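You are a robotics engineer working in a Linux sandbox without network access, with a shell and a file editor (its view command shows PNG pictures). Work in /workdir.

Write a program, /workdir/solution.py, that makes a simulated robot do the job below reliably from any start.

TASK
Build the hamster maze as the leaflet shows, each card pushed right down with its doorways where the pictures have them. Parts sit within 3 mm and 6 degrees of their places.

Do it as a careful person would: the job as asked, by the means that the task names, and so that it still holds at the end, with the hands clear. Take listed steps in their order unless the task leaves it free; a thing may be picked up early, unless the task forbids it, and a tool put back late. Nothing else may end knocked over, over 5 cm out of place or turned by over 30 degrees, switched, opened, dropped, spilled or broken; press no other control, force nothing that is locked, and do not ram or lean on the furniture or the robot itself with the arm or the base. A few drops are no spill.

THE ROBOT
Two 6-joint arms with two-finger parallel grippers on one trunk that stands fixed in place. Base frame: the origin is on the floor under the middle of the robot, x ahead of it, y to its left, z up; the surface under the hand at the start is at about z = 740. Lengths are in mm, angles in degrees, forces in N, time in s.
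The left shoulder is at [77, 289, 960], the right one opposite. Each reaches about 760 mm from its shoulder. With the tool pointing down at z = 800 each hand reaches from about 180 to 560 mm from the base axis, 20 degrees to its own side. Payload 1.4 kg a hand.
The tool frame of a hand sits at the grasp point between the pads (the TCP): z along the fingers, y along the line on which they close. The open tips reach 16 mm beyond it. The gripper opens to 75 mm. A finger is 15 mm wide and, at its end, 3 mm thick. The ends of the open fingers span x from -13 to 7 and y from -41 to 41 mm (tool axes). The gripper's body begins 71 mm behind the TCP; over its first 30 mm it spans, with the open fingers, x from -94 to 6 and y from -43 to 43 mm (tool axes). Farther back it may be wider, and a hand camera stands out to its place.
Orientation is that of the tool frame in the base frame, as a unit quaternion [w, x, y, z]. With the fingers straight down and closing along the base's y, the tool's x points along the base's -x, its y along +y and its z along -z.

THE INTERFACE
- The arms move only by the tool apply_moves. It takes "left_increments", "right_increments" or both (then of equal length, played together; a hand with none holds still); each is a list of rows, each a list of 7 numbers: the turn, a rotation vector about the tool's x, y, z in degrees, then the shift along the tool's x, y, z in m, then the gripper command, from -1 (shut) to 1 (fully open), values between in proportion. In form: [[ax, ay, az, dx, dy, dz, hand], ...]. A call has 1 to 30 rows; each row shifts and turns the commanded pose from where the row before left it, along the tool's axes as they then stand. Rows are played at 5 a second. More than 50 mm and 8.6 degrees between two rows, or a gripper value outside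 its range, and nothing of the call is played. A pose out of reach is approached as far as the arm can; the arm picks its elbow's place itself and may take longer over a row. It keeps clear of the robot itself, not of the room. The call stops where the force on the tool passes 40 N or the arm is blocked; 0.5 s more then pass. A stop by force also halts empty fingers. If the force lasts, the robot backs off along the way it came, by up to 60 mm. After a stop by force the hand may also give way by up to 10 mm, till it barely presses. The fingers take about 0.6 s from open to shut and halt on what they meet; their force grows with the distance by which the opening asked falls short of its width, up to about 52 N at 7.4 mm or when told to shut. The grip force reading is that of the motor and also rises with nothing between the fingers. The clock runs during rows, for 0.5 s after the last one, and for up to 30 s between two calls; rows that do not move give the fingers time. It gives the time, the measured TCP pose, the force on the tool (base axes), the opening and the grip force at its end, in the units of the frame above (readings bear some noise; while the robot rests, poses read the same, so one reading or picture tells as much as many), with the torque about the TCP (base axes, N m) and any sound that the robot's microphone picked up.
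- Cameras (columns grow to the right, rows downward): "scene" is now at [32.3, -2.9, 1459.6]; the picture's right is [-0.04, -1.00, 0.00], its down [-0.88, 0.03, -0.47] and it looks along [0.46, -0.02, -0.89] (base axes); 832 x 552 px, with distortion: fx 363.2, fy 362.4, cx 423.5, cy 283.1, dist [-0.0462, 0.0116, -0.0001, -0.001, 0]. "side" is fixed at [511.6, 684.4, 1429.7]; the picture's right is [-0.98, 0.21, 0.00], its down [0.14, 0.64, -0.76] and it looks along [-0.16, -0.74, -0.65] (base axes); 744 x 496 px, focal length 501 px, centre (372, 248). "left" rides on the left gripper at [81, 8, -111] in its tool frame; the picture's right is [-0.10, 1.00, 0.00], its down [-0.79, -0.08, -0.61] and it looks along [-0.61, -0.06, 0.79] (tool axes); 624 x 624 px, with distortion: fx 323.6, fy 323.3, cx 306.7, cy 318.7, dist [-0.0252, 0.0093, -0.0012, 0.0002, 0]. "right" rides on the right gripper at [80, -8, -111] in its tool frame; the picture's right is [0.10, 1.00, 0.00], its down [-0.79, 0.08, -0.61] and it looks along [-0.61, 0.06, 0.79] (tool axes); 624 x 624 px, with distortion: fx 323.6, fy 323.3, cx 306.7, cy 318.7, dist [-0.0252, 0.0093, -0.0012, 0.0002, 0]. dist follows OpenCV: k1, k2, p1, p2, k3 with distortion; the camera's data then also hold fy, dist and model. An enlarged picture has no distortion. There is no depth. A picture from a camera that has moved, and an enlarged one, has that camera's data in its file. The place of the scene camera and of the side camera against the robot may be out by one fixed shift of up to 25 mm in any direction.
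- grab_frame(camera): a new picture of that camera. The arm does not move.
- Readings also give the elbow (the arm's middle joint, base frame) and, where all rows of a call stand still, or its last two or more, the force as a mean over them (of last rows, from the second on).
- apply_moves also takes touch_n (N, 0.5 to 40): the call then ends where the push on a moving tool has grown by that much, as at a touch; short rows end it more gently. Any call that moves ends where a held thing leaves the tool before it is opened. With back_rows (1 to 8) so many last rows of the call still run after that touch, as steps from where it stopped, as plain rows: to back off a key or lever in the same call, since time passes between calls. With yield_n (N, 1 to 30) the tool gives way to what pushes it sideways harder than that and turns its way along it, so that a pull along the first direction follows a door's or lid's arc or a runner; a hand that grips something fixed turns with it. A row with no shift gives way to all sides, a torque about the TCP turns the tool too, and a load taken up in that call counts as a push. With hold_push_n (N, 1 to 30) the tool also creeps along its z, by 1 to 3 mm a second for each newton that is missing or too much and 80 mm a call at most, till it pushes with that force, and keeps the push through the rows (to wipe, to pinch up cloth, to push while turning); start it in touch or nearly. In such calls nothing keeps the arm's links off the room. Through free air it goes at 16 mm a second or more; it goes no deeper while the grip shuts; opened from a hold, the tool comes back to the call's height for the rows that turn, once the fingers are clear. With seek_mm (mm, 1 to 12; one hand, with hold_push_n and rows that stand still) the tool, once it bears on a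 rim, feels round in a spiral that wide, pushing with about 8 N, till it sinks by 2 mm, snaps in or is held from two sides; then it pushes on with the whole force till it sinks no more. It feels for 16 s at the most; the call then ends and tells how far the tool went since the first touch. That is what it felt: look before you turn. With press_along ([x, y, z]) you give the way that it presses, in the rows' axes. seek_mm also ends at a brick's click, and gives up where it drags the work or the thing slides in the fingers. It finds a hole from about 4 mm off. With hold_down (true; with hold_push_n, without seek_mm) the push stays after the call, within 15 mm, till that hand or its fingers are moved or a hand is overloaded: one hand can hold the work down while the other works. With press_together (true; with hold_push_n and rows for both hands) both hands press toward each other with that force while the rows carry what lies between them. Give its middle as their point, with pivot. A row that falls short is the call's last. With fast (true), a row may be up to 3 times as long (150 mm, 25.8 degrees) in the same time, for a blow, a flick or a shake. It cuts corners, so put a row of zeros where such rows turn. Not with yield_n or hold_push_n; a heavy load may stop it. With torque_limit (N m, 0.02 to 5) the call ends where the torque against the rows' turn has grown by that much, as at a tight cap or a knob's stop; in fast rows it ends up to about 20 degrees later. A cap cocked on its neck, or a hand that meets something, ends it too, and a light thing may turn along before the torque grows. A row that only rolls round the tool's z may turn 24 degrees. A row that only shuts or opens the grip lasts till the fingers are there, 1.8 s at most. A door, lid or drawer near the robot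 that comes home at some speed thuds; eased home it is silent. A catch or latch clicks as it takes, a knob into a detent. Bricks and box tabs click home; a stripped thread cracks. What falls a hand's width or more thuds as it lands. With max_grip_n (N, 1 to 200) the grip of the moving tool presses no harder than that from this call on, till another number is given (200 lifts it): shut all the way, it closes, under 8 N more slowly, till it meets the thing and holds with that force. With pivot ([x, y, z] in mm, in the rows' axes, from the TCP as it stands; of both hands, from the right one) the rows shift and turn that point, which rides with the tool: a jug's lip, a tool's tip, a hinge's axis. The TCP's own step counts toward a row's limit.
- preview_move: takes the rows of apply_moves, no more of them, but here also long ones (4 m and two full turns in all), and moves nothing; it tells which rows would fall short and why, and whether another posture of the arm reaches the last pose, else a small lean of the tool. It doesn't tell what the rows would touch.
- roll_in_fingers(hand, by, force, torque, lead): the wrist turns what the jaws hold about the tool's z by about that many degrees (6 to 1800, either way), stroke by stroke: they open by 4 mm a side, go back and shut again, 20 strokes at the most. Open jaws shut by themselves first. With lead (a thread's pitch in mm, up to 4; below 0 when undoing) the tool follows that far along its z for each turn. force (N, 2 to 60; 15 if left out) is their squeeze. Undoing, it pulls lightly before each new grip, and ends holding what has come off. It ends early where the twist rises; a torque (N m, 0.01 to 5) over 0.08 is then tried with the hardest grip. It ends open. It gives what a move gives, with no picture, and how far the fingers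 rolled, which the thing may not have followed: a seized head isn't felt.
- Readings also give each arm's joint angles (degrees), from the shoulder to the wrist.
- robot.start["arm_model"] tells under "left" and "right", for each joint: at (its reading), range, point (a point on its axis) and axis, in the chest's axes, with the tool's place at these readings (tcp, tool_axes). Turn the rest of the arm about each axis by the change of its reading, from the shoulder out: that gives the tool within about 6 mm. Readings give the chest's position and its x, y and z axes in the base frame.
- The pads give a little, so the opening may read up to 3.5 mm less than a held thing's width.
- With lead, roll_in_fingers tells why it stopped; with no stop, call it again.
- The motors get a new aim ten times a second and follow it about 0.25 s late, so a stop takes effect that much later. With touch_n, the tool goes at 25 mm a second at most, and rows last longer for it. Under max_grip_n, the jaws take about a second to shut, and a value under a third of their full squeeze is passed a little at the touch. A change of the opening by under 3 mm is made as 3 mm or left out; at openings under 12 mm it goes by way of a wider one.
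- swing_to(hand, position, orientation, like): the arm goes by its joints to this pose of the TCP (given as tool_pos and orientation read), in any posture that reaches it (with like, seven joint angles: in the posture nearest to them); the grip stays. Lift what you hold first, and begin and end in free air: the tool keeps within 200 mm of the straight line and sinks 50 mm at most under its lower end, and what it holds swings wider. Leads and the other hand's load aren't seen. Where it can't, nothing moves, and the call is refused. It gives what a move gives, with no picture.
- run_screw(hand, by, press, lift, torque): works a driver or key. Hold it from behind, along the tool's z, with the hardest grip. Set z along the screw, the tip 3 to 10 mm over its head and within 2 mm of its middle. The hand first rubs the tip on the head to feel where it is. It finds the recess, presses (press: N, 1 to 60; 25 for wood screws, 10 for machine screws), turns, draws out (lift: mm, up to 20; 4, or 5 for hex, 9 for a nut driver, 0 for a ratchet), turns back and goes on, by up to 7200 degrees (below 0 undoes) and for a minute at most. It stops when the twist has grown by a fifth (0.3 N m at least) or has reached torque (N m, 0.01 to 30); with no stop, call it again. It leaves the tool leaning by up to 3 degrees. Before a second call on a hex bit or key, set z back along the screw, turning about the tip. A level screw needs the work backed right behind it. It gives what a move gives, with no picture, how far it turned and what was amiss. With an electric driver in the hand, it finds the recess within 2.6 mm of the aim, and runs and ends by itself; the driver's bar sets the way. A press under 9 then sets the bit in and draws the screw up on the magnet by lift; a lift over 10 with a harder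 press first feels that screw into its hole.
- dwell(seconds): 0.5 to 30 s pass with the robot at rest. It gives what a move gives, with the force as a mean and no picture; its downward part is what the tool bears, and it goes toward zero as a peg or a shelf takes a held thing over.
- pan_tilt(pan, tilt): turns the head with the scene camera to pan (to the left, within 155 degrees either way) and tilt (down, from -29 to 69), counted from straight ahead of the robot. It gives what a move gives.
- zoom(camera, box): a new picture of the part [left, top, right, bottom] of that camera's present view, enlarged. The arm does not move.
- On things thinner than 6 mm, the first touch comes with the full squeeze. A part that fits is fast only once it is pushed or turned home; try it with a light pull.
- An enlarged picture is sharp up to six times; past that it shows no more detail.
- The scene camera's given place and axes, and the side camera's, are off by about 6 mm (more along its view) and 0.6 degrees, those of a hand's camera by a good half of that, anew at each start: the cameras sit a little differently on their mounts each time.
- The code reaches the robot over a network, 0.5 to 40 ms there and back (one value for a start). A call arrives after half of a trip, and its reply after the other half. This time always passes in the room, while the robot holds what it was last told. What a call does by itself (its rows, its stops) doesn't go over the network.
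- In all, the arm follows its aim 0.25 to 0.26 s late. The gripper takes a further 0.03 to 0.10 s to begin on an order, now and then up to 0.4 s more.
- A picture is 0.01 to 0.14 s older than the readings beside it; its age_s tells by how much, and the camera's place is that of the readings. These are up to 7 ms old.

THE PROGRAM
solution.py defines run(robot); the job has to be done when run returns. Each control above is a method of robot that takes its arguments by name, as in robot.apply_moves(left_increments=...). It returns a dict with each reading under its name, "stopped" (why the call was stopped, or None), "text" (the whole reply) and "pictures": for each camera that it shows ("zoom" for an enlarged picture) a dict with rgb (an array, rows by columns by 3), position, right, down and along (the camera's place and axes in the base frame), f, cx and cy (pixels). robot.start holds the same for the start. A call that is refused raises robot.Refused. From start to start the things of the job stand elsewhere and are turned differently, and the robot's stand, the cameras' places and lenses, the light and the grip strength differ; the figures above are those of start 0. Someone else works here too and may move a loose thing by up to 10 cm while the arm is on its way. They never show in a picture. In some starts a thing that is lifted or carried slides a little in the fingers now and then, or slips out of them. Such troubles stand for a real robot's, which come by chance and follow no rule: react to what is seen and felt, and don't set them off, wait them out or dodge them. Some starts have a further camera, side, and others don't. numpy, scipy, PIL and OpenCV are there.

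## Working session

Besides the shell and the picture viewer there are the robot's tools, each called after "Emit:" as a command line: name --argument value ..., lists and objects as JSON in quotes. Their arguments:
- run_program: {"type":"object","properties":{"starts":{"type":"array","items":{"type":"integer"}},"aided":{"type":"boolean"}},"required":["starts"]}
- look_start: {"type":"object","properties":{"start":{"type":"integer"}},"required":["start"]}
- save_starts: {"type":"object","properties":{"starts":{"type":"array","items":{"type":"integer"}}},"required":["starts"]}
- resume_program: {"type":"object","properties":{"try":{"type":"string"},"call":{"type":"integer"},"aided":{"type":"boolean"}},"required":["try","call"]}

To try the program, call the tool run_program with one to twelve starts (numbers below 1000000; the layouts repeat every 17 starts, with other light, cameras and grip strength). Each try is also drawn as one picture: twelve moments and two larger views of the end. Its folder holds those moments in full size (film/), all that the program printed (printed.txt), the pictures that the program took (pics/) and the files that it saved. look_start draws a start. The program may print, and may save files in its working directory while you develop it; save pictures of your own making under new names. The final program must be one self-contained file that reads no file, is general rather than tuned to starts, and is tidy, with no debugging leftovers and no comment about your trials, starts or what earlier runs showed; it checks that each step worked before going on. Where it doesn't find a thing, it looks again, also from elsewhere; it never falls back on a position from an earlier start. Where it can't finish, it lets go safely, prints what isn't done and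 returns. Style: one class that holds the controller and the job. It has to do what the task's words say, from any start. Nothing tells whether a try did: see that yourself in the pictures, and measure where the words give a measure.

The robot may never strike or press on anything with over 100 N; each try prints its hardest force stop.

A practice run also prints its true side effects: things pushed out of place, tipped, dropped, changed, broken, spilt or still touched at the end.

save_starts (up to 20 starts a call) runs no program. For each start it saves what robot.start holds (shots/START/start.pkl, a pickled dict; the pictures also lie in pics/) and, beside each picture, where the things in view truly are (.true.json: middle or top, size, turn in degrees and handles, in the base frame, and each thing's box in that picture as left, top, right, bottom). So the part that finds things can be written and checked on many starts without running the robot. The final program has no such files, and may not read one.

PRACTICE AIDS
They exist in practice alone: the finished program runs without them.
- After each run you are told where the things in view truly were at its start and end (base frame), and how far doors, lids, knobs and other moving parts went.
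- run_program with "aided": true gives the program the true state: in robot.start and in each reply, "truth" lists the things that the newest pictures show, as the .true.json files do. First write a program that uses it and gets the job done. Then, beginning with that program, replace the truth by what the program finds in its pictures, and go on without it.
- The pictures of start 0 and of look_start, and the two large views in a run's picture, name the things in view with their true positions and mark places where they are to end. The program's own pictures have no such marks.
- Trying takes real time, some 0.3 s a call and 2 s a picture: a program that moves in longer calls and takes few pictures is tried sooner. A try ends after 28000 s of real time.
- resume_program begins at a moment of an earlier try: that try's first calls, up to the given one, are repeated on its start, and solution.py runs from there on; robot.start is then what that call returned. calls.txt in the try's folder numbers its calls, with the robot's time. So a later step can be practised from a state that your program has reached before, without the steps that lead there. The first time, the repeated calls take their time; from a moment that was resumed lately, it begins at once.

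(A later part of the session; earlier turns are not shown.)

```bash
cd /workdir; head -c 4500 runs/003_start3/printed.txt; ls runs/003_start3/pics | grep png | tr '\n' ' '
```

```text
/workdir/runs/003_start3 True 2 3.13.15 (main, Aug  5 2026, 12:25:43) [GCC 15.3.0]
zoom 0.9982492923736572
zoom 0.7868773937225342
zoom 0.741079568862915
zoom 0.7021467685699463
zoom 0.7241508960723877
zoom 0.708855390548706
left [400. 100. 900.] err [2.8 0.5 0.7] [-1.03 -1.72 -1.26] [-7.7, 3.9, -1.9] [27.3, 36.5, 0.0, 74.2, 67.4, 89.8, 26.1] 3.2 None [] 1.61
time_s: 3.2
left_tool_pos: [402.8, 100.5, 900.7]
left_orientation: [0.015, 0.011, 1.0, -0.009]
left_force: [-7.7, 3.9, -1.9]
left_ft_torque: [0.0, -0.1, -0.08]
left_gripper_width: 75.0
left_grip_force: 0.1
left_joint angles: [27.3, 36.5, 0.0, 74.2, 67.4, 89.8, 26.1]
left_elbow: [217.0, 219.0, 1172.0]
right_tool_pos: [291.8, -405.8, 981.3]
right_orientation: [-0.015, 0.008, 1.0, 0.006]
right_force: [0.3, 0.6, 0.0]
right_ft_torque: [-0.05, 0.03, -0.02]
right_gripper_width: 75.0
right_grip_force: 0.1
right_joint angles: [-21.2, 6.7, 0.0, 97.4, 77.6, 89.9, -20.2]
right_elbow: [108.0, -318.1, 1221.9]
left joints allow a turn about the tool's z of: [150.0, -90.0]
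chest position: [0.2, 0.0, 959.9]
chest axes: [[1.0, 0.0, 0.0], [0.0, 1.0, 0.0], [0.0, 0.0, 1.0]]
head pan, tilt: [-0.3, 54.4]
left [400. 100. 900.] err [0.5 0.7 1.3] [-0.8  -1.15 -0.46] [-8.9, 5.2, -2.0] [27.4, 36.5, 0.0, 74.1, 68.1, 89.8, 26.9] 4.5 None [] 0.68
left [401. 100. 900.] err [1.  0.5 3.3] [-0.92 -1.37 -0.46] [-9.7, 4.7, -2.6] [27.3, 36.5, 0.0, 73.5, 68.3, 89.8, 26.9] 5.2 None [] 0.4
left [402. 100. 900.] err [ 0.7 -0.2  3.1] [-0.92 -1.26 -0.46] [-10.6, 6.1, -3.1] [27.3, 36.8, 0.0, 73.1, 68.6, 89.8, 26.9] 6.0 None [] 0.91
left [403. 100. 900.] err [ 0.2 -0.3  3. ] [-0.92 -1.26 -0.34] [-10.3, 4.8, -3.4] [27.3, 37.0, 0.0, 72.8, 68.6, 89.8, 26.9] 6.7 None [] 0.41
left [404. 100. 900.] err [ 0.5 -0.2  4.1] [-0.92 -1.26 -0.34] [-10.1, 4.6, -2.3] [27.2, 37.2, 0.0, 72.3, 69.0, 89.8, 26.9] 7.4 None [] 0.39
left [405. 100. 900.] err [ 1.2 -1.2  4.3] [-0.92 -1.26 -0.34] [-9.7, 4.6, -3.0] [27.2, 37.7, 0.0, 71.4, 69.3, 89.8, 26.9] 8.1 None [] 0.4
left [404. 100. 900.] err [ 2.1 -1.3  4.3] [-0.92 -1.26 -0.34] [-7.6, 3.3, -2.4] [27.2, 37.7, 0.0, 71.4, 69.3, 89.8, 26.9] 8.8 None [] 0.43
left [403. 100. 900.] err [ 3.3 -1.3  4.3] [-0.92 -1.37 -0.34] [-4.5, 2.0, -1.0] [27.2, 37.7, 0.0, 71.4, 69.3, 89.8, 26.9] 9.5 None [] 0.41
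left [402. 100. 900.] err [ 4.2 -1.5  4.3] [-0.92 -1.37 -0.34] [-2.1, 1.4, -0.2] [27.3, 37.7, 0.0, 71.4, 69.2, 89.8, 26.9] 10.2 None [] 0.42
left [401. 100. 900.] err [ 5.3 -2.1  4.2] [-0.92 -1.37 -0.46] [1.8, -0.6, 1.5] [27.3, 37.6, 0.0, 71.5, 69.2, 89.8, 26.9] 10.9 None [] 0.4
left [400. 100. 900.] err [ 6.1 -2.3  4.2] [-0.92 -1.37 -0.46] [2.8, -1.4, 2.1] [27.4, 37.6, 0.0, 71.5, 69.2, 89.8, 26.9] 11.7 None [] 0.83
left [399. 100. 900.] err [ 7.  -2.4  4.2] [-0.92 -1.37 -0.46] [2.5, -1.2, 2.8] [27.4, 37.6, 0.0, 71.5, 69.2, 89.8, 26.9] 12.4 None [] 0.44
left [399. 102. 900.] err [ 5.7 -3.1  2.9] [-0.8  -1.15 -0.34] [5.0, -2.1, 2.8] [27.3, 37.6, 0.0, 71.9, 69.1, 89.8, 26.9] 13.1 None [] 0.46
left [399. 104. 900.] err [ 5.  -3.4  1.6] [-0.57 -0.8  -0.34] [5.6, -2.9, 1.6] [27.2, 37.6, 0.0, 72.3, 69.1, 89.8, 26.9] 13.8 None [] 0.45
left [399. 106. 900.] err [ 4.4 -4.5  0.8] [-0.46 -0.69 -0.23] [5.5, -3.3, 1.6] [27.1, 37.6, 0.0, 72.5, 69.1, 89.8, 26.9] 14.5 None [] 0.44
left [399. 104. 900.] err [ 4.1 -2.7  0.8] [-0.46 -0.57 -0.23] [4.0, -2.6, 1.3] [27.1, 37.6, 0.0, 72.5, 69.1, 89.8, 26.9] 15.2 None [] 0.45
left [399. 102. 900.] err [ 3.4 -1.6  0.8] [-0.46 -0.57 -0.34] [3.1, -0.9, 0.7] [27.3, 37.6, 0.0, 72.5, 69.2, 89.8, 26.9] 15.9 None [] 0.5
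left [399. 100. 900.] err [ 2.9 -0.2  0.7] [-0.46 -0.57 -0.34] [-0.6, 0.9, -0.6] [27.4, 37.6, 0.0, 72.4, 69.2, 89.8, 26.9] 16.6 None [] 0.45
left [399. 100. 902.] err [ 2.7 -0.2 -1.2] [-0.46 -0.46 -0.34] [-0.5, 2.1, -1.0] [27.4, 37.6, 0.0, 72.4, 69.3, 89.8, 27.0] 17.3 None [] 1.28
left [399. 100. 904.] err [ 2.5  0.  -3.1] [-0.46 -0.46 -0.34] [-4.2, 2.4, -2.0] [27.4, 37.6, 0.0, 72.4, 69.3, 89.8, 27.0] 18.1 None [] 0.45
left [399. 100. 906.] err [ 1.3  0.6 -4.8] [-0.34 -0.23 -0.34] [-4.9, 2.3, -3.5] [27.4, 37.6, 0.0, 72.4, 69.7, 89.8, 27.0] 18.8 None [] 0.44
left [399. 100. 904.] err [ 1.4  0.5 -2.8] [-0.34 -0.23 -0.34] [-2.8, 2.2, -1.8] [27.4, 37.6, 0.0, 72.4, 69.7, 89.8, 27.0] 19.5 None [] 0.39
left [399. 100. 902.] err [ 1.7  0.5 -0.9] [-0.46 -0.34 -0.46] [-1.5, 1.2, -1.0] [27.4, 37.6, 0.0, 72.4, 69.6, 89.8, 27.0] 20.2 None [] 0.42
left [399. 100. 900.] err [2.1 0.3 1.1] [-0.46 -0.34 -0.46] [-0.8, 0.7, -0.2] [27.4, 37.6, 0.0, 72.4, 69.5, 89.8, 27.0] 20.9 000_left.png 000_right.png 000_scene.png 000_side.png 001_zoom.png 002_zoom.png 003_zoom.png 004_zoom.png 005_zoom.png 006_zoom.png 035_left.png 038_left.png 039_zoom.png 
```

```bash
cd /workdir/runs/003_start3/pics; python3 -c "
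import cv2,numpy as np
I=[cv2.imread(f'00{i}_zoom.png') for i in range(1,7)]
cv2.imwrite('/tmp/a.png',np.vstack([np.hstack(I[0:2]),np.hstack(I[2:4]),np.hstack(I[4:6])]))
I=[cv2.imread(f) for f in ('035_left.png','038_left.png','039_zoom.png')]
print([i.shape for i in I])
cv2.imwrite('/tmp/b.png',np.hstack(I))
"
```

```text
[(624, 624, 3), (624, 624, 3), (624, 624, 3)]
```

View /tmp/a.png

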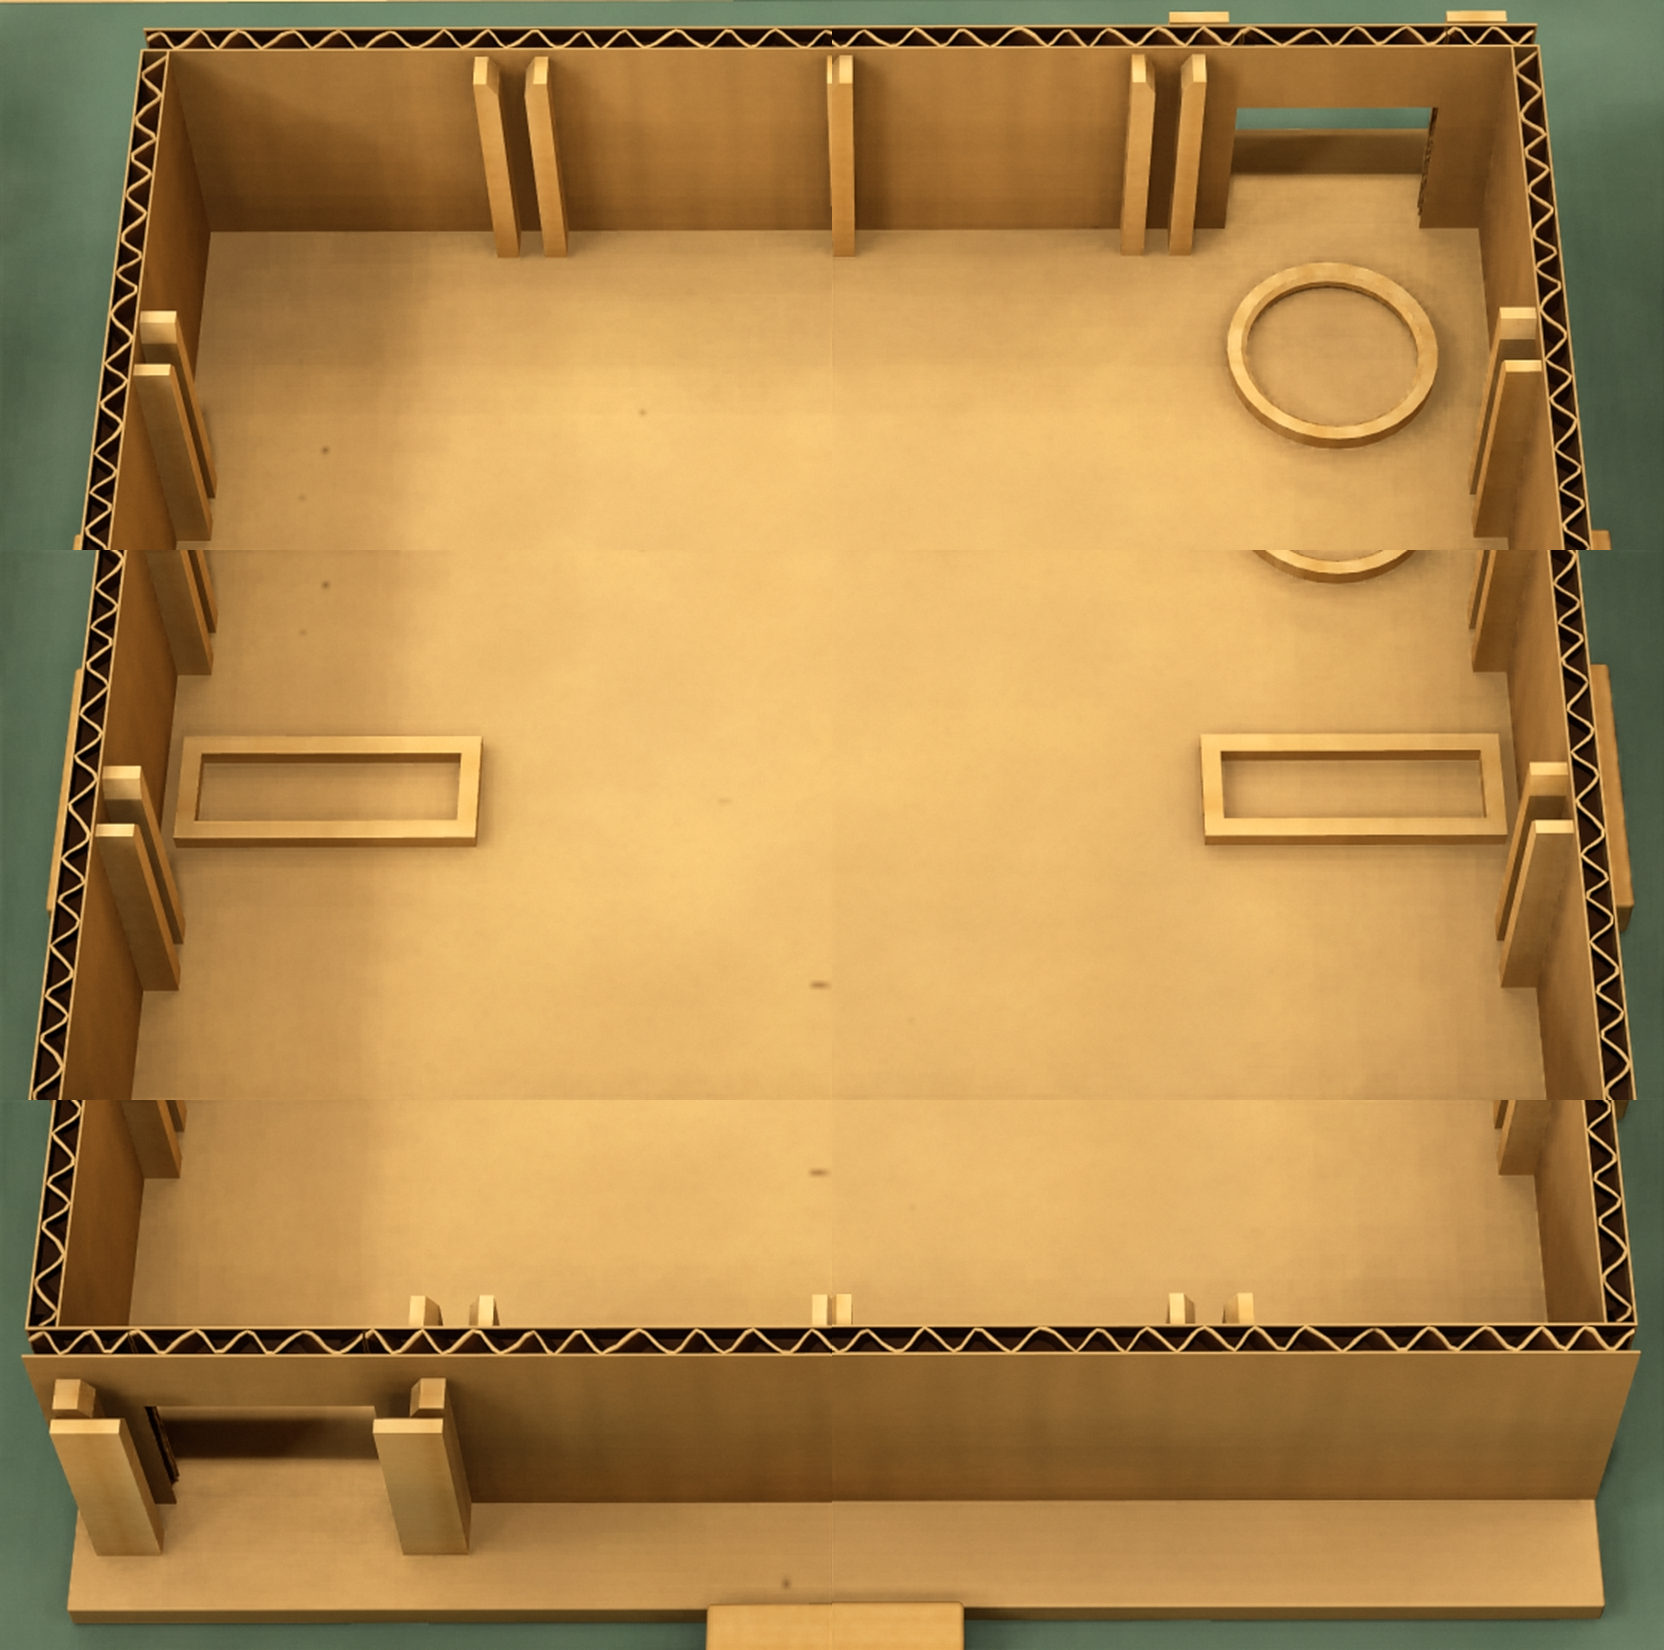

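View /tmp/b.png

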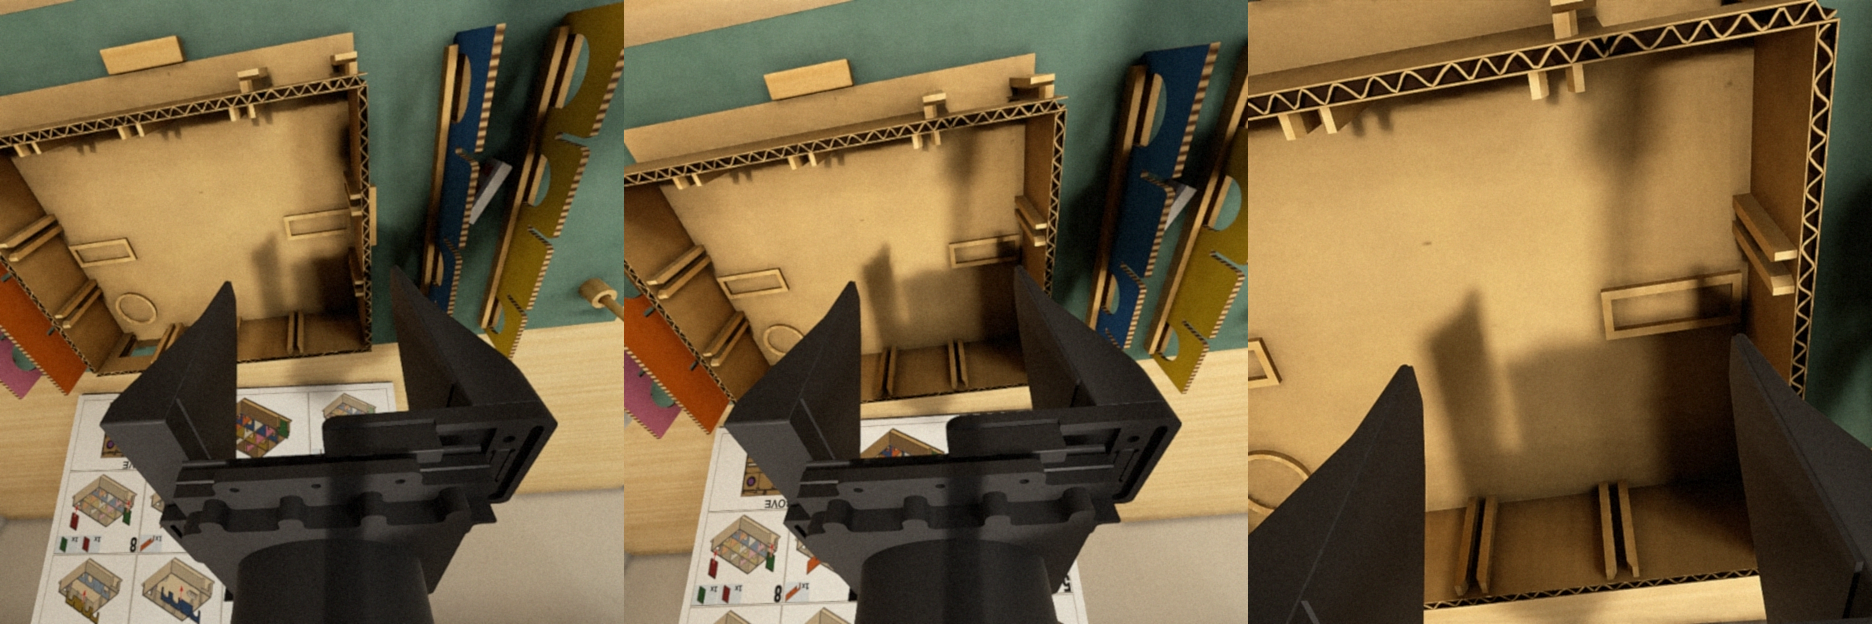

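```bash
cd /workdir; cat > dev/common.py <<'E'
import numpy as np, cv2, json, pickle, glob, os
from scipy.spatial.transform import Rotation as Ro
np.set_printoptions(precision=2,suppress=True,linewidth=170)
def loadpic(path):
    path=path.replace('.png','').replace('.json','')
    d=json.load(open(path+'.json'));d['rgb']=cv2.imread(path+'.png')[:,:,::-1].copy()
    return d
class Cam:
    def __init__(s,d):
        R=np.array([d['right'],d['down'],d['along']],float).T
        u,_,v=np.linalg.svd(R);s.R=u@v;s.p=np.array(d['position'],float)
        s.f=np.array([d['f'],d.get('fy',d['f'])]);s.c=np.array([d['cx'],d['cy']]);s.k=np.array(d.get('dist',[0]*5),float);s.rgb=d.get('rgb')
    def proj(s,P):
        X=(np.asarray(P,float)-s.p)@s.R;x=X[...,0]/X[...,2];y=X[...,1]/X[...,2];r=x*x+y*y;k=s.k
        g=1+r*(k[0]+r*(k[1]+r*k[4]))
        return np.stack([x*g+2*k[2]*x*y+k[3]*(r+2*x*x),y*g+k[2]*(r+2*y*y)+2*k[3]*x*y],-1)*s.f+s.c
    def ray(s,uv):
        uv=np.asarray(uv,float)
        K=np.array([[s.f[0],0,s.c[0]],[0,s.f[1],s.c[1]],[0,0,1]])
        n=cv2.undistortPoints(uv.reshape(-1,1,2),K,s.k).reshape(uv.shape)
        return np.concatenate([n,np.ones(n.shape[:-1]+(1,))],-1)@s.R.T
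    def hit(s,uv,v,ax=2):
        r=s.ray(uv);return s.p+r*((v-s.p[ax])/r[...,ax])[...,None]
E
cat > solution.py <<'E'
import sys; sys.path.insert(0,'/workdir/dev')
from common import *
def run(robot):
    C={k:Cam(v) for k,v in robot.start['pictures'].items()}
    o=np.array([423,10,757.])
    def z(cam,p,w):
        c=C[cam];u=c.proj(o+p);h=w*c.rgb.shape[0]/c.rgb.shape[1]
        robot.zoom(camera=cam,box=[int(u[0]-w/2),int(u[1]-h/2),int(u[0]+w/2),int(u[1]+h/2)])
    for cam in('scene','side'):
        z(cam,[0,0,30],230)
        z(cam,[0,0,0],520)
        for p in([60,60,30],[60,-60,30],[-60,60,30],[-60,-60,30],[80,220,30],[-60,220,30],[80,-230,30],[-20,-230,30],[40,-345,30],[100,340,60],[-50,408,0],[-140,296,0]):
            z(cam,p,135 if cam=='scene' else 124)
E
```

```text
(no output)
```

Emit:
run_program --starts '[3]'

```text
start 3: the program ran to its end; ended at 1 s after 28 calls; force stops 0; side effects: none; picture: runs/004_start3/film.png
truly, at the start (base frame, mm): striped hurdle middle [283.0, 306.0, 766.0], turned -61.0 degrees; striped hurdle middle [413.0, 229.0, 766.0], turned -27.0 degrees; purple treat cup middle [374.0, 418.0, 751.0], turned 50.0 degrees; blue maze card middle [438.0, 200.0, 785.0], turned 0.0 degrees; yellow maze card middle [438.0, 262.0, 785.0], turned 0.0 degrees; pink maze card middle [458.0, -222.0, 785.0], turned 0.0 degrees; white maze card middle [458.0, -274.0, 785.0], turned 0.0 degrees; orange maze card middle [458.0, -170.0, 785.0], turned 0.0 degrees; green start gate middle [498.0, -335.0, 795.0], turned -90.0 degrees; red goal gate middle [423.0, -335.0, 795.0], turned -90.0 degrees; black maze flag middle [523.0, 337.0, 814.0], turned -90.0 degrees
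truly, at the end (base frame, mm): striped hurdle middle [283.0, 306.0, 766.0], turned -61.0 degrees; striped hurdle middle [413.0, 229.0, 766.0], turned -27.0 degrees; purple treat cup middle [374.0, 418.0, 751.0], turned 50.0 degrees; blue maze card middle [438.0, 200.0, 785.0], turned 0.0 degrees; yellow maze card middle [438.0, 262.0, 785.0], turned 0.0 degrees; pink maze card middle [458.0, -222.0, 785.0], turned 0.0 degrees; white maze card middle [458.0, -274.0, 785.0], turned 0.0 degrees; orange maze card middle [458.0, -170.0, 785.0], turned 0.0 degrees; green start gate middle [498.0, -335.0, 795.0], turned -90.0 degrees; red goal gate middle [423.0, -335.0, 795.0], turned -90.0 degrees; black maze flag middle [523.0, 337.0, 814.0], turned -90.0 degrees
```

```bash
cd /workdir/runs/004_start3/pics; python3 -c "
import cv2,numpy as np
I=[cv2.imread(f'{i:03d}_zoom.png') for i in (15,21,23,25)]
cv2.imwrite('/tmp/a.png',np.vstack([np.hstack(I[0:2]),np.hstack(I[2:4])]))
"
```

```text
(no output)
```

View /tmp/a.png

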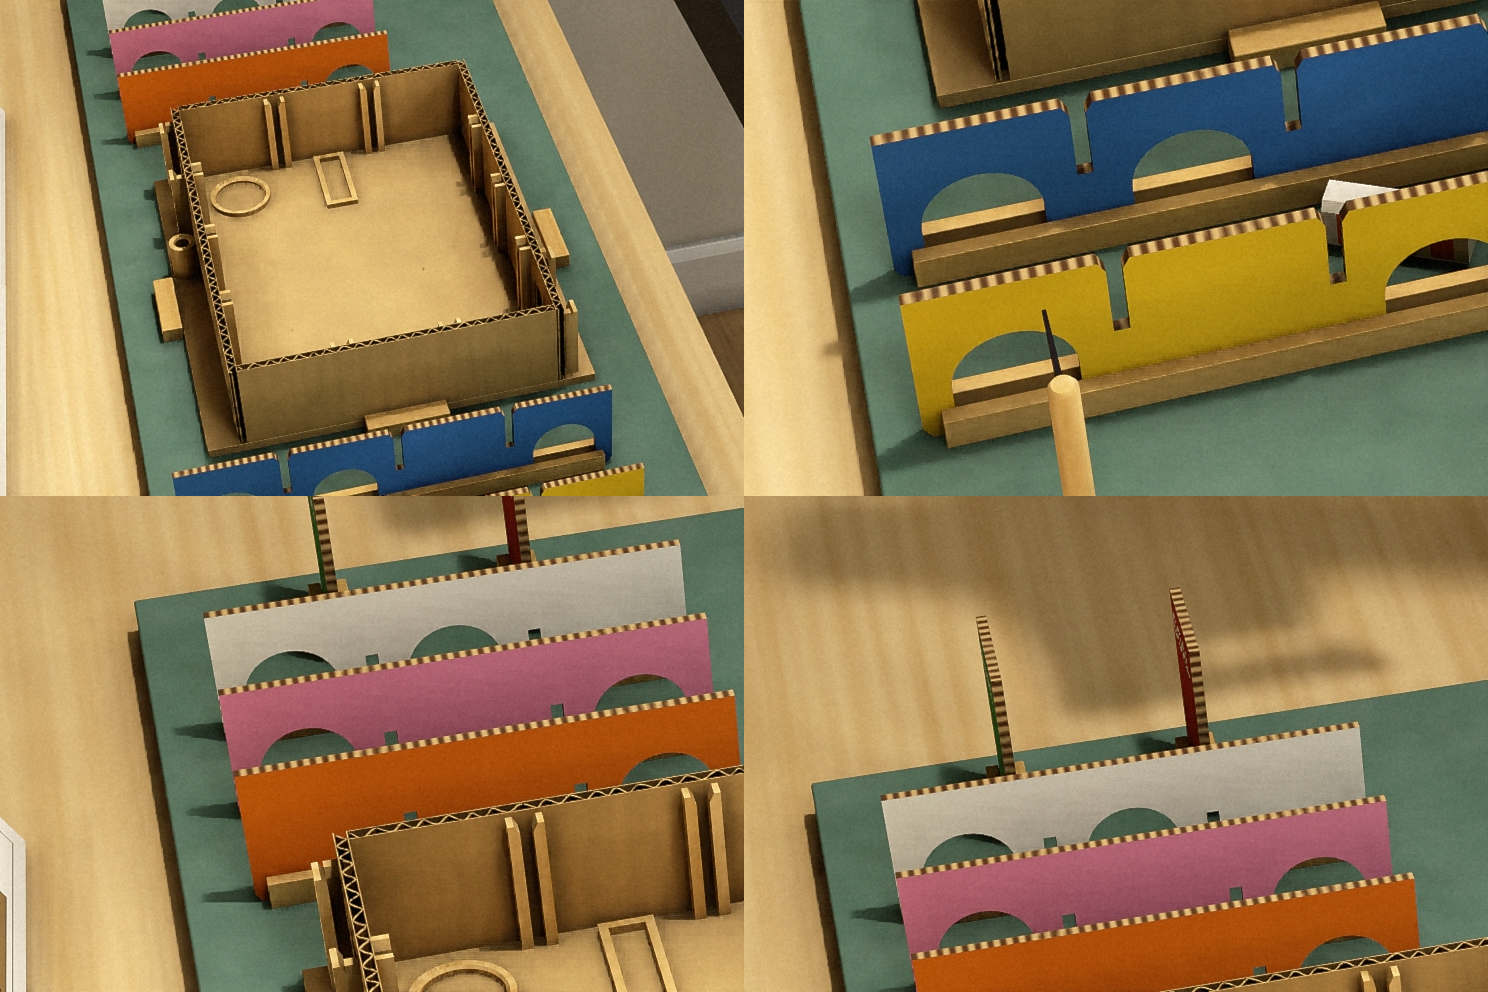

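```bash
cd /workdir; cat > dev/tri.py <<'E'
from common import *
from scipy.optimize import least_squares
R2='/workdir/runs/002_start3/pics/';R3='/workdir/runs/003_start3/pics/';R4='/workdir/runs/004_start3/pics/'
o=np.array([423,10,757.])
def cam(p): 
    c=Cam(loadpic(p));c.p=c.p-o;return c
tiles=[cam(R3+f'00{i}_zoom') for i in range(1,7)]
def T(x,y): return tiles[(y//550)*2+x//832],(x%832,y%550)
st=[cam(R4+f'{i:03d}_zoom') for i in (15,21,23,25)]
def S(x,y): return st[(y//496)*2+x//744],(x%744,y%496)
rs=cam(R2+'007_zoom');ls=cam(R2+'008_zoom');bs=cam(R2+'006_zoom')
head=[((ls,(173,535)),(-150,390,0)),((ls,(316,94)),(150,390,0)),((rs,(529,71)),(150,-390,0)),
 ((rs,(169,44)),(125,-178,56)),((rs,(369,44)),(125,-282,56)),((rs,(454,354)),(-55,-286,56)),((rs,(578,94)),(77,-369,76)),((rs,(622,224)),(2,-369,76)),
 ((ls,(493,56)),(136,254,56)),((ls,(409,415)),(-106,254,56)),((ls,(528,416)),(-106,192,56)),
 (T(68,1609),(-114,127,4)),(T(1604,1605),(-114,-127,4))]
side=[(S(135,601),(150,-390,0)),(S(204,617),(125,-282,56)),(S(680,545),(-55,-282,56)),(S(233,776),(125,-178,56)),(S(735,695),(-55,-178,56)),(S(871,145),(136,192,56)),(S(900,304),(136,254,56)),(S(611,391),(-106,192,56)),(S(595,374),(-114,127,4)),(S(209,450),(114,127,4))]
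def fit(obs,cams):
    c0=obs[0][0][0];p0,R0=c0.p.copy(),c0.R.copy()
    def res(x):
        for c in cams: c.p=p0+x[:3];c.R=Ro.from_rotvec(x[3:]/1000).as_matrix()@R0
        return np.concatenate([c.proj(P)-uv for (c,uv),P in obs])
    r=least_squares(res,np.zeros(6));print(r.x,res(r.x));return cams[0].p,cams[0].R
H=fit(head,tiles+[rs,ls,bs]);Sd=fit(side,st)
pickle.dump((H,Sd),open('/workdir/dev/pose3.pkl','wb'))
def tri(a,b):
    A=np.zeros((3,3));B=np.zeros(3)
    for c,uv in(a,b):
        d=c.ray(uv);d/=np.linalg.norm(d);M=np.eye(3)-np.outer(d,d);A+=M;B+=M@c.p
    return np.linalg.solve(A,B)
def h(a,v,ax=2): return a[0].hit(a[1],v,ax)
if __name__=='__main__':
  print('wall top FL',tri(T(22,1356),S(560,313)),'FR',tri(T(1640,1351),S(464,61)),'RR',tri(T(1536,24),S(332,834)))
  for n,p in dict(FL=(22,1356),FR=(1640,1351),RL=(144,29),RR=(1536,24),iRL=(168,50),iRR=(1511,46),iFL=(57,1327),iFR=(1606,1323)).items(): print(n,h(T(*p),62))
  for n,p in dict(RL=(211,232),RR=(1479,228),ribA=(497,257),ribA2=(520,257),ribB=(545,257),ribB2=(567,257),ribC=(1123,255),C2=(1145,255),D=(1171,255),D2=(1192,255),L=(143,990),L2=(178,990),Lr=(176,674),Lr2=(211,674),Lrr=(216,497),door=(1226,228),door2=(1420,228),rail=(96,1555),rail2=(161,1555),rail3=(404,1554),rail4=(468,1554),wallF=(1595,1499),hbase=(174,847),hbase2=(476,847),rear=(1300,174)).items(): print(n,h(T(*p),4))
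  for n,p in dict(a=(184,737),b=(482,737),c=(476,838),d=(174,838),ia=(201,754),ic=(457,820),ra=(1200,734),rc=(1507,835),ring_l=(1227,348),ring_r=(1438,352),ring_t=(1328,263),ring_b=(1338,438),in_l=(1246,349),in_r=(1419,352)).items(): print('frame',n,h(T(*p),7))
  for n,p in dict(a=(473,84),b=(488,84),c=(533,84),d=(548,84)).items(): print('ribtop',n,h(T(*p),85,0))
  for n,p in dict(a=(50,1434),b=(120,1434),c=(373,1433),d=(443,1433)).items(): print('railtop',n,h(T(*p),-106,0))
  print('tab',h((bs,(355,521)),0),h((bs,(461,521)),0),h((bs,(355,513)),-126,0))
  print('holder blue',h((ls,(558,446)),0),h((ls,(567,446)),0),h(S(921,287),0),h(S(913,259),199,1))
  print('holder orange',h((rs,(184,399)),0),h((rs,(195,399)),0),h(S(270,908),0))
  print('gate holder',h((rs,(481,321)),0),h((rs,(562,321)),0),h((rs,(481,310)),-8,0))
  print('socket',tri(S(181,243),S(181,243)) if 0 else [h(S(181,243),x,0) for x in(103,105,107)])
  print('notch',h(S(1077,174),192,1),h(S(1094,171),192,1),h(S(1063,107),192,1),h(S(1090,101),192,1),h(S(1070,115),192,1))
  print('door',h(S(922,215),192,1),h(S(1044,197),192,1),h(S(980,173),192,1))
  print('xnotch',h(S(384,733),-230,1),h(S(397,730),-230,1))
  print('flag',tri((ls,(300,39)),S(1064,385)),h((ls,(376,57)),100,0),h((ls,(309,43)),100,0),h((ls,(325,71)),100,0),h((ls,(356,135)),100,0),h((ls,(339,137)),100,0))
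E
cd dev; python3 tri.py
```

```text
[-17.61  -3.71  -7.12   6.62  -5.95   6.68] [-1.73 -0.68  1.61 -1.49  0.47 -0.79 -0.01 -0.45  0.58 -1.11  0.45 -0.83 -1.65 -0.84 -2.43 -1.48  1.6  -0.84  0.07 -0.66 -0.6  -1.86  0.8   1.26 -0.01  2.08]
[-7.48  1.77 -3.    1.47 -2.51 -2.24] [-1.04 -1.82  0.08  1.24  0.42 -0.33  1.38  0.76 -0.14  0.25 -0.01 -0.36 -0.26 -0.33  0.54 -2.47 -0.65  1.09 -0.66  2.46]
wall top FL [-94.44 127.45  58.55] FR [ -96.06 -127.04   60.36] RR [  96.2  -127.01   61.4 ]
FL [-96.67 126.97  62.  ]
FR [ -96.41 -126.98   62.  ]
RL [ 95.43 127.18  62.  ]
RR [  95.54 -126.8    62.  ]
iRL [ 90.77 122.49  62.  ]
iRR [  90.7  -122.01   62.  ]
iFL [-91.87 122.15  62.  ]
iFR [ -91.76 -122.23   62.  ]
RL [ 92.04 122.64   4.  ]
RR [  92.1  -122.34    4.  ]
ribA [86.22 69.02  4.  ]
ribA2 [86.2  64.75  4.  ]
ribB [86.18 60.11  4.  ]
ribB2 [86.17 56.03  4.  ]
ribC [ 86.24 -55.98   4.  ]
C2 [ 86.22 -60.06   4.  ]
D [ 86.21 -64.87   4.  ]
D2 [ 86.19 -68.76   4.  ]
L [-36.81 122.57   4.  ]
L2 [-36.82 116.61   4.  ]
Lr [ 25.61 122.94   4.  ]
Lr2 [ 25.59 116.7    4.  ]
Lrr [ 34.35 116.47   4.  ]
door [ 92.26 -75.33   4.  ]
door2 [  92.14 -111.38    4.  ]
rail [-104.65  123.62    4.  ]
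rail2 [-104.67  113.08    4.  ]
rail3 [-104.56   73.71    4.  ]
rail4 [-104.58   63.34    4.  ]
wallF [ -95.58 -127.25    4.  ]
hbase [ -9.28 119.94   4.  ]
hbase2 [-9.41 67.47  4.  ]
rear [104.54 -89.75   4.  ]
frame a [ 10.95 119.72   7.  ]
frame b [10.81 67.33  7.  ]
frame c [-9.3  67.23  7.  ]
frame d [ -9.16 119.54   7.  ]
frame ia [  7.51 116.41   7.  ]
frame ic [-5.75 70.73  7.  ]
frame ra [ 11.05 -67.08   7.  ]
frame rc [  -9.18 -119.27    7.  ]
frame ring_l [ 63.62 -74.07   7.  ]
frame ring_r [  62.62 -112.34    7.  ]
frame ring_t [ 82.27 -93.49   7.  ]
frame ring_b [ 44.27 -93.11   7.  ]
frame in_l [ 63.39 -77.51   7.  ]
frame in_r [  62.64 -108.89    7.  ]
ribtop a [85.   68.69 59.47]
ribtop b [85.   66.06 59.45]
ribtop c [85.   58.16 59.41]
ribtop d [85.   55.52 59.4 ]
railtop a [-106.    122.87   54.29]
railtop b [-106.    112.17   54.24]
railtop c [-106.     73.44   54.45]
railtop d [-106.     62.75   54.41]
tab [-126.57   23.87    0.  ] [-126.64  -23.94    0.  ] [-126.     23.54    8.2 ]
holder blue [-100.18  189.33    0.  ] [-100.19  184.29    0.  ] [129.34 198.14   0.  ] [130.17 199.    13.35]
holder orange [ -50.13 -173.45    0.  ] [ -50.14 -178.76    0.  ] [ 120.81 -172.98    0.  ]
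gate holder [  -7.79 -326.55    0.  ] [  -7.9 -366.8    0. ] [  -8.   -322.87   11.55]
socket [array([ 103.  , -142.07,  -62.65]), array([105.  , -64.2 ,   1.67]), array([107.  ,  13.66,  65.99])]
notch [ 79.59 192.    27.08] [ 74.59 192.    26.87] [ 80.89 192.    55.53] [ 73.02 192.    55.75] [ 79.23 192.    51.74]
door [125.4  192.    23.34] [ 90.   192.    20.36] [107.1  192.    35.66]
xnotch [  68.5  -230.     28.05] [  63.64 -230.     28.45]
flag [100.21 345.2  114.49] [100.   306.05  98.72] [100.   340.68 111.76] [100.   340.85  85.7 ] [100.   344.84  20.47] [100.   356.42  18.35]
```

```bash
cd /workdir/dev; cat > kin1.py <<'E'
from common import *
def rx(a):a=np.radians(a);c,s=np.cos(a),np.sin(a);return np.array([[1,0,0],[0,c,-s],[0,s,c]])
def ry(a):a=np.radians(a);c,s=np.cos(a),np.sin(a);return np.array([[c,0,s],[0,1,0],[-s,0,c]])
def rz(a):a=np.radians(a);c,s=np.cos(a),np.sin(a);return np.array([[c,-s,0],[s,c,0],[0,0,1]])
DOWN=np.diag([-1.,1,-1])
LO=np.array([-148,-88,2,-88,2,-118.]);HI=np.array([173,118,175,88,178,118.])
def fk(side,q):
    R=rz(-side*q[0]);p=np.array([60,300.*side,960])+R@[20,0,0]
    R=R@ry(q[1]);p=p+R@[0,0,264]
    R=R@ry(q[2]-90);p=p+R@[245,0,60]
    R=R@ry(q[3]-90);p=p+R@[0,0,-74]
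    R=R@rx(side*(q[4]-90))@rz(side*q[5]);p=p+R@[-44,0,-166.3]
    return p,R@DOWN
def ik(side,p,R):
    W=p-R@[44,0,166.3]-[60,300*side,960]
    az=np.degrees(np.arctan2(W[1],W[0]));M=rz(-az)@R@DOWN
    q5=np.degrees(np.arcsin(np.clip(-M[1,2],-1,1)));pitch=np.degrees(np.arctan2(M[0,2],M[2,2]));q6=np.degrees(np.arctan2(M[1,0],M[1,1]))
    r=np.hypot(W[0],W[1])-20+74*np.sin(np.radians(pitch));z=W[2]+74*np.cos(np.radians(pitch))
    L1,L2=264,np.hypot(245,60);d=np.hypot(r,z)
    c=(d*d-L1*L1-L2*L2)/(2*L1*L2)
    bend=np.arccos(np.clip(c,-1,1))
    q2=np.degrees(np.arctan2(r,z)-np.arctan2(L2*np.sin(bend),L1+L2*np.cos(bend)));q3=np.degrees(bend+np.arctan2(60,245))
    return np.array([-side*az,q2,q3,pitch+180-q2-q3,90+side*q5,side*q6]),L1+L2-d
if __name__=='__main__':
    for s in(0,5):
        d=pickle.load(open(f'../shots/{s}/start.pkl','rb'))
        for h,sd in(('left',1),('right',-1)):
            q=np.delete(d[h+'_joint angles'],2);p,R=fk(sd,q);print(q,p,d[h+'_tool_pos'],ik(sd,p,R)[0])
    lay=[(373,-40),(373,60),(473,10),(423,10),(473,60),(473,110),(523,-40),(373,110),(473,-40),(373,160),(423,60),(423,110),(423,160)]
    parts={'blue':((15,190,48),0,(-31,0,52),-90),'yellow':((15,252,48),0,(31,0,52),-90),'pink':((35,-232,48),0,(0,62,52),0),'white':((35,-284,48),0,(0,0,52),0),'orange':((35,-180,48),0,(0,-62,52),0),
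     'green':((75,-345,68),-90,(-98,93,72),-90),'red':((0,-345,68),-90,(98,-93,72),-90)}
    for L in lay:
        o=np.array([*L,757.]);out=str(L)
        for n,(a,ya,b,yb) in parts.items():
            best=[]
            for sd in(1,-1):
              for flip in(0,180):
                for lean in range(-70,71,5):
                    G=rz(flip)@ry(lean)@DOWN;m=1e9
                    for P,y in((a,ya),(b,yb)):
                        q,slack=ik(sd,o+P,rz(y)@G);m=min(m,slack,3*min((q-LO).min(),(HI-q).min()))
                    best.append((min(m,10)-abs(lean)*.02,sd,flip,lean,m))
            w=max(best);out+=' | %s %s%s %d m%d'%(n[:2],'L' if w[1]>0 else 'R','f' if w[2] else '',w[3],w[4])
        print(out)
E
python3 kin1.py
```

```text
[31.8 16.7 84.7 78.  89.5 31.1] [313.05 114.66 982.78] [313.3, 114.5, 983.2] [31.8 16.7 84.7 78.  89.5 31.1]
[28.3 10.3 92.7 76.5 89.7 27.2] [ 298.69 -147.65  982.57] [299.1, -147.6, 982.8] [28.3 10.3 92.7 76.5 89.7 27.2]
[-48.3   4.9  89.9  85.4  89.4 -47.6] [ 210.8   515.48 1021.8 ] [210.8, 515.8, 1021.7] [-48.3   4.9  89.9  85.4  89.4 -47.6]
[-18.5   7.2  97.1  77.4  89.9 -17.8] [ 298.89 -393.81  980.57] [299.1, -393.8, 980.7] [-18.5   7.2  97.1  77.4  89.9 -17.8]
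(373, -40) | bl L 0 m51 | ye L 0 m12 | pi R 0 m46 | wh R 0 m85 | or R 0 m117 | gr Rf 0 m65 | re Rf 0 m60
(373, 60) | bl L 0 m121 | ye L 0 m80 | pi R -15 m13 | wh R 0 m21 | or R 0 m62 | gr Rf -10 m20 | re Rf -5 m20
(473, 10) | bl L 0 m20 | ye L -20 m19 | pi R -25 m18 | wh R -10 m9 | or R -5 m25 | gr Rf -10 m10 | re R 20 m10
(423, 10) | bl L 0 m56 | ye L 0 m11 | pi R -15 m21 | wh R 0 m16 | or R 0 m50 | gr Rf -5 m21 | re R 0 m22
(473, 60) | bl L 0 m51 | ye L -5 m11 | pi R -35 m9 | wh R -20 m10 | or R -10 m16 | gr Rf -25 m23 | re R 30 m12
(473, 110) | bl L 0 m56 | ye L 0 m26 | pi L -45 m17 | wh R -35 m19 | or R -20 m18 | gr Rf -35 m19 | re R 40 m11
(523, -40) | bl L -25 m16 | ye L -50 m17 | pi R -25 m15 | wh R -15 m13 | or R -10 m22 | gr Rf 0 m-14 | re R 35 m-25
(373, 110) | bl L 0 m134 | ye L 0 m110 | pi L -25 m20 | wh R -10 m10 | or R 0 m29 | gr Rf -20 m14 | re Rf -15 m16
(473, -40) | bl L -10 m15 | ye L -30 m18 | pi R -15 m19 | wh R -5 m20 | or R 0 m29 | gr Rf 0 m17 | re R 15 m13
(373, 160) | bl L 0 m133 | ye L 0 m125 | pi L -10 m17 | wh L -25 m18 | or L 0 m22 | gr Rf -35 m28 | re Rf -25 m13
(423, 60) | bl L 0 m89 | ye L 0 m42 | pi R -25 m11 | wh R -10 m15 | or R 0 m23 | gr Rf -15 m15 | re R 5 m10
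(423, 110) | bl L 0 m105 | ye L 0 m68 | pi L -35 m19 | wh R -25 m21 | or R -10 m23 | gr Rf -25 m10 | re Rf -30 m10
(423, 160) | bl L 0 m102 | ye L 0 m90 | pi L -20 m13 | wh L -35 m17 | or L -10 m16 | gr Rf -40 m24 | re L -40 m19
```

```bash
cd /workdir; cat > dev/mv0.py <<'E'
from common import *
from kin1 import *
import time
def pose(r,h):
    q=r[h+'_orientation']
    return np.array(r[h+'_tool_pos']),Ro.from_quat([q[1],q[2],q[3],q[0]]).as_matrix()
class Mv:
    def __init__(s,robot):
        s.robot=robot;s.cmd={h:pose(robot.start,h) for h in('left','right')}
    def go(s,h,p,R,g=1,step=40,still=0,quiet=False,**kw):
        p0,R0=s.cmd[h];p=np.array(p,float)
        rv=Ro.from_matrix(R0.T@R).as_rotvec()
        n=int(max(1,np.ceil(np.linalg.norm(p-p0)/step),np.ceil(np.degrees(np.linalg.norm(rv))/8)))
        rows=[]
        for i in range(n):
            Ri=R0@Ro.from_rotvec(rv*i/n).as_matrix()
            rows.append([*np.degrees(rv/n),*(Ri.T@(p-p0)/n/1000),g])
        rows+=[[0,0,0,0,0,0,g]]*still
        r=s.robot.apply_moves(**{h+'_increments':[[float(x) for x in w] for w in rows]},**kw)
        s.cmd[h]=(p,R)
        pm,Rm=pose(r,h);sd=1 if h=='left' else -1
        if not quiet: print(h,p,'err',pm-p,'dq',np.delete(r[h+'_joint angles'],2)-ik(sd,p,R)[0],r[h+'_force'],r['time_s'],r['stopped'])
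        return r
E
cat > solution.py <<'E'
import sys; sys.path.insert(0,'/workdir/dev')
from mv0 import *
def run(robot):
    m=Mv(robot);log=[]
    def look(r,cam='scene',w=230):
        c=Cam(robot.start['pictures'][cam]);p,R=pose(r,'left');u=c.proj(p+R@[-20,0,-70]);h=w*c.rgb.shape[0]/c.rgb.shape[1]
        z=robot.zoom(camera=cam,box=[int(u[0]-w/2),int(u[1]-h/2),int(u[0]+w/2),int(u[1]+h/2)])
        g=robot.grab_frame(camera='left')
        log.append((p,R,r['left_gripper_width'],z['pictures']['zoom'],g['pictures']['left']))
    hp=robot.start['pictures']['scene']['position']
    P=np.array([420,0,1020.]);v=P+[0,70,0]-hp;v/=np.linalg.norm(v)
    z=np.array([0,-1.,0]);z-=v*(v@z);z/=np.linalg.norm(z)
    m.go('left',[350,250,1020],DOWN)
    R1=np.array([v,np.cross(z,v),z]).T
    R2=np.array([np.cross(v,z),v,z]).T
    for R in (R2,R1):
      print(ik(1,P,R))
    r=m.go('left',P,R2,still=3);look(r)
    r=m.go('left',P,R2,g=-1,still=5);look(r)
    r=m.go('left',P,R1,g=-1,still=3);look(r)
    r=m.go('left',P,R1,g=0,still=5);look(r)
    r=m.go('left',P,R1,g=1,still=5);look(r)
    pickle.dump(log,open('grip.pkl','wb'))
E
cd dev; python3 -c "
from kin1 import *
hp=np.array([44.7,0,1471])
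P=np.array([420,0,1020.]);v=P+[0,70,0]-hp;v/=np.linalg.norm(v)
z=np.array([0,-1.,0]);z-=v*(v@z);z/=np.linalg.norm(z)
for s in (1,-1):
  R1=np.array([s*v,np.cross(z,s*v),z]).T
  R2=np.array([np.cross(s*v,z),s*v,z]).T
  print(ik(1,P,R1),ik(1,P,R2))
"
```

```text
(array([ 23.68,   9.73, 127.02, -35.75,  28.49, -49.67]), np.float64(232.12637563802002)) (array([ 19.48,  20.92, 113.07, -31.24,  24.38,  38.39]), np.float64(181.91319631870317))
(array([ 19.06,  27.89, 119.85, -44.79,  23.96, 128.16]), np.float64(205.75388410883966)) (array([  23.27,   18.17,  134.31,  -51.32,   28.09, -139.83]), np.float64(260.04692287419994))
```

Emit:
run_program --starts '[3]'

```text
start 3: the program ran to its end; ended at 15 s after 16 calls; force stops 0; side effects: none; picture: runs/005_start3/film.png
truly, at the start (base frame, mm): striped hurdle middle [283.0, 306.0, 766.0], turned -61.0 degrees; striped hurdle middle [413.0, 229.0, 766.0], turned -27.0 degrees; purple treat cup middle [374.0, 418.0, 751.0], turned 50.0 degrees; blue maze card middle [438.0, 200.0, 785.0], turned 0.0 degrees; yellow maze card middle [438.0, 262.0, 785.0], turned 0.0 degrees; pink maze card middle [458.0, -222.0, 785.0], turned 0.0 degrees; white maze card middle [458.0, -274.0, 785.0], turned 0.0 degrees; orange maze card middle [458.0, -170.0, 785.0], turned 0.0 degrees; green start gate middle [498.0, -335.0, 795.0], turned -90.0 degrees; red goal gate middle [423.0, -335.0, 795.0], turned -90.0 degrees; black maze flag middle [523.0, 337.0, 814.0], turned -90.0 degrees
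truly, at the end (base frame, mm): striped hurdle middle [283.0, 306.0, 766.0], turned -61.0 degrees; striped hurdle middle [413.0, 229.0, 766.0], turned -27.0 degrees; purple treat cup middle [374.0, 418.0, 751.0], turned 50.0 degrees; blue maze card middle [438.0, 200.0, 785.0], turned 0.0 degrees; yellow maze card middle [438.0, 262.0, 785.0], turned 0.0 degrees; pink maze card middle [458.0, -222.0, 785.0], turned 0.0 degrees; white maze card middle [458.0, -274.0, 785.0], turned 0.0 degrees; orange maze card middle [458.0, -170.0, 785.0], turned 0.0 degrees; green start gate middle [498.0, -335.0, 795.0], turned -90.0 degrees; red goal gate middle [423.0, -335.0, 795.0], turned -90.0 degrees; black maze flag middle [523.0, 337.0, 814.0], turned -90.0 degrees; maze base middle [423.0, 10.0, 788.0], turned -90.0 degrees; hamster maze kit board middle [423.0, 10.0, 758.0], turned -90.0 degrees; hamster maze leaflet middle [737.0, -42.0, 873.0], turned -94.0 degrees
left [ 350.  250. 1020.] err [ 4.3  3.9 -2.3] dq [-0.61 -1.    1.46 -2.37  0.   -2.21] [-6.4, 1.0, -4.3] 2.2 None
(array([ 19.49,  20.89, 113.06, -31.14,  24.42,  38.34]), np.float64(181.8899826048953))
(array([ 23.69,   9.7 , 127.01, -35.64,  28.53, -49.71]), np.float64(232.07354139370432))
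left [ 420.    0. 1020.] err [5.4 3.2 7.8] dq [-0.49 -0.99 -0.86  1.94  0.98 -0.94] [0.9, 0.7, 3.4] 5.7 None
left [ 420.    0. 1020.] err [4.9 3.  8.7] dq [-0.49 -0.99 -0.86  1.44  0.78 -0.64] [0.7, 0.4, 2.5] 7.9 None
left [ 420.    0. 1020.] err [  2.6   1.2 -10. ] dq [-0.59  1.7  -1.11  1.54 -1.13  1.21] [8.0, -1.2, -0.6] 11.4 None
left [ 420.    0. 1020.] err [  2.4   1.7 -10.5] dq [-0.69  1.7  -1.11  1.64 -1.33  1.21] [0.5, 0.0, -0.4] 12.8 None
left [ 420.    0. 1020.] err [  2.6   1.8 -10.4] dq [-0.69  1.7  -1.11  1.64 -1.33  1.21] [-1.4, -0.4, -0.1] 14.8 None
```

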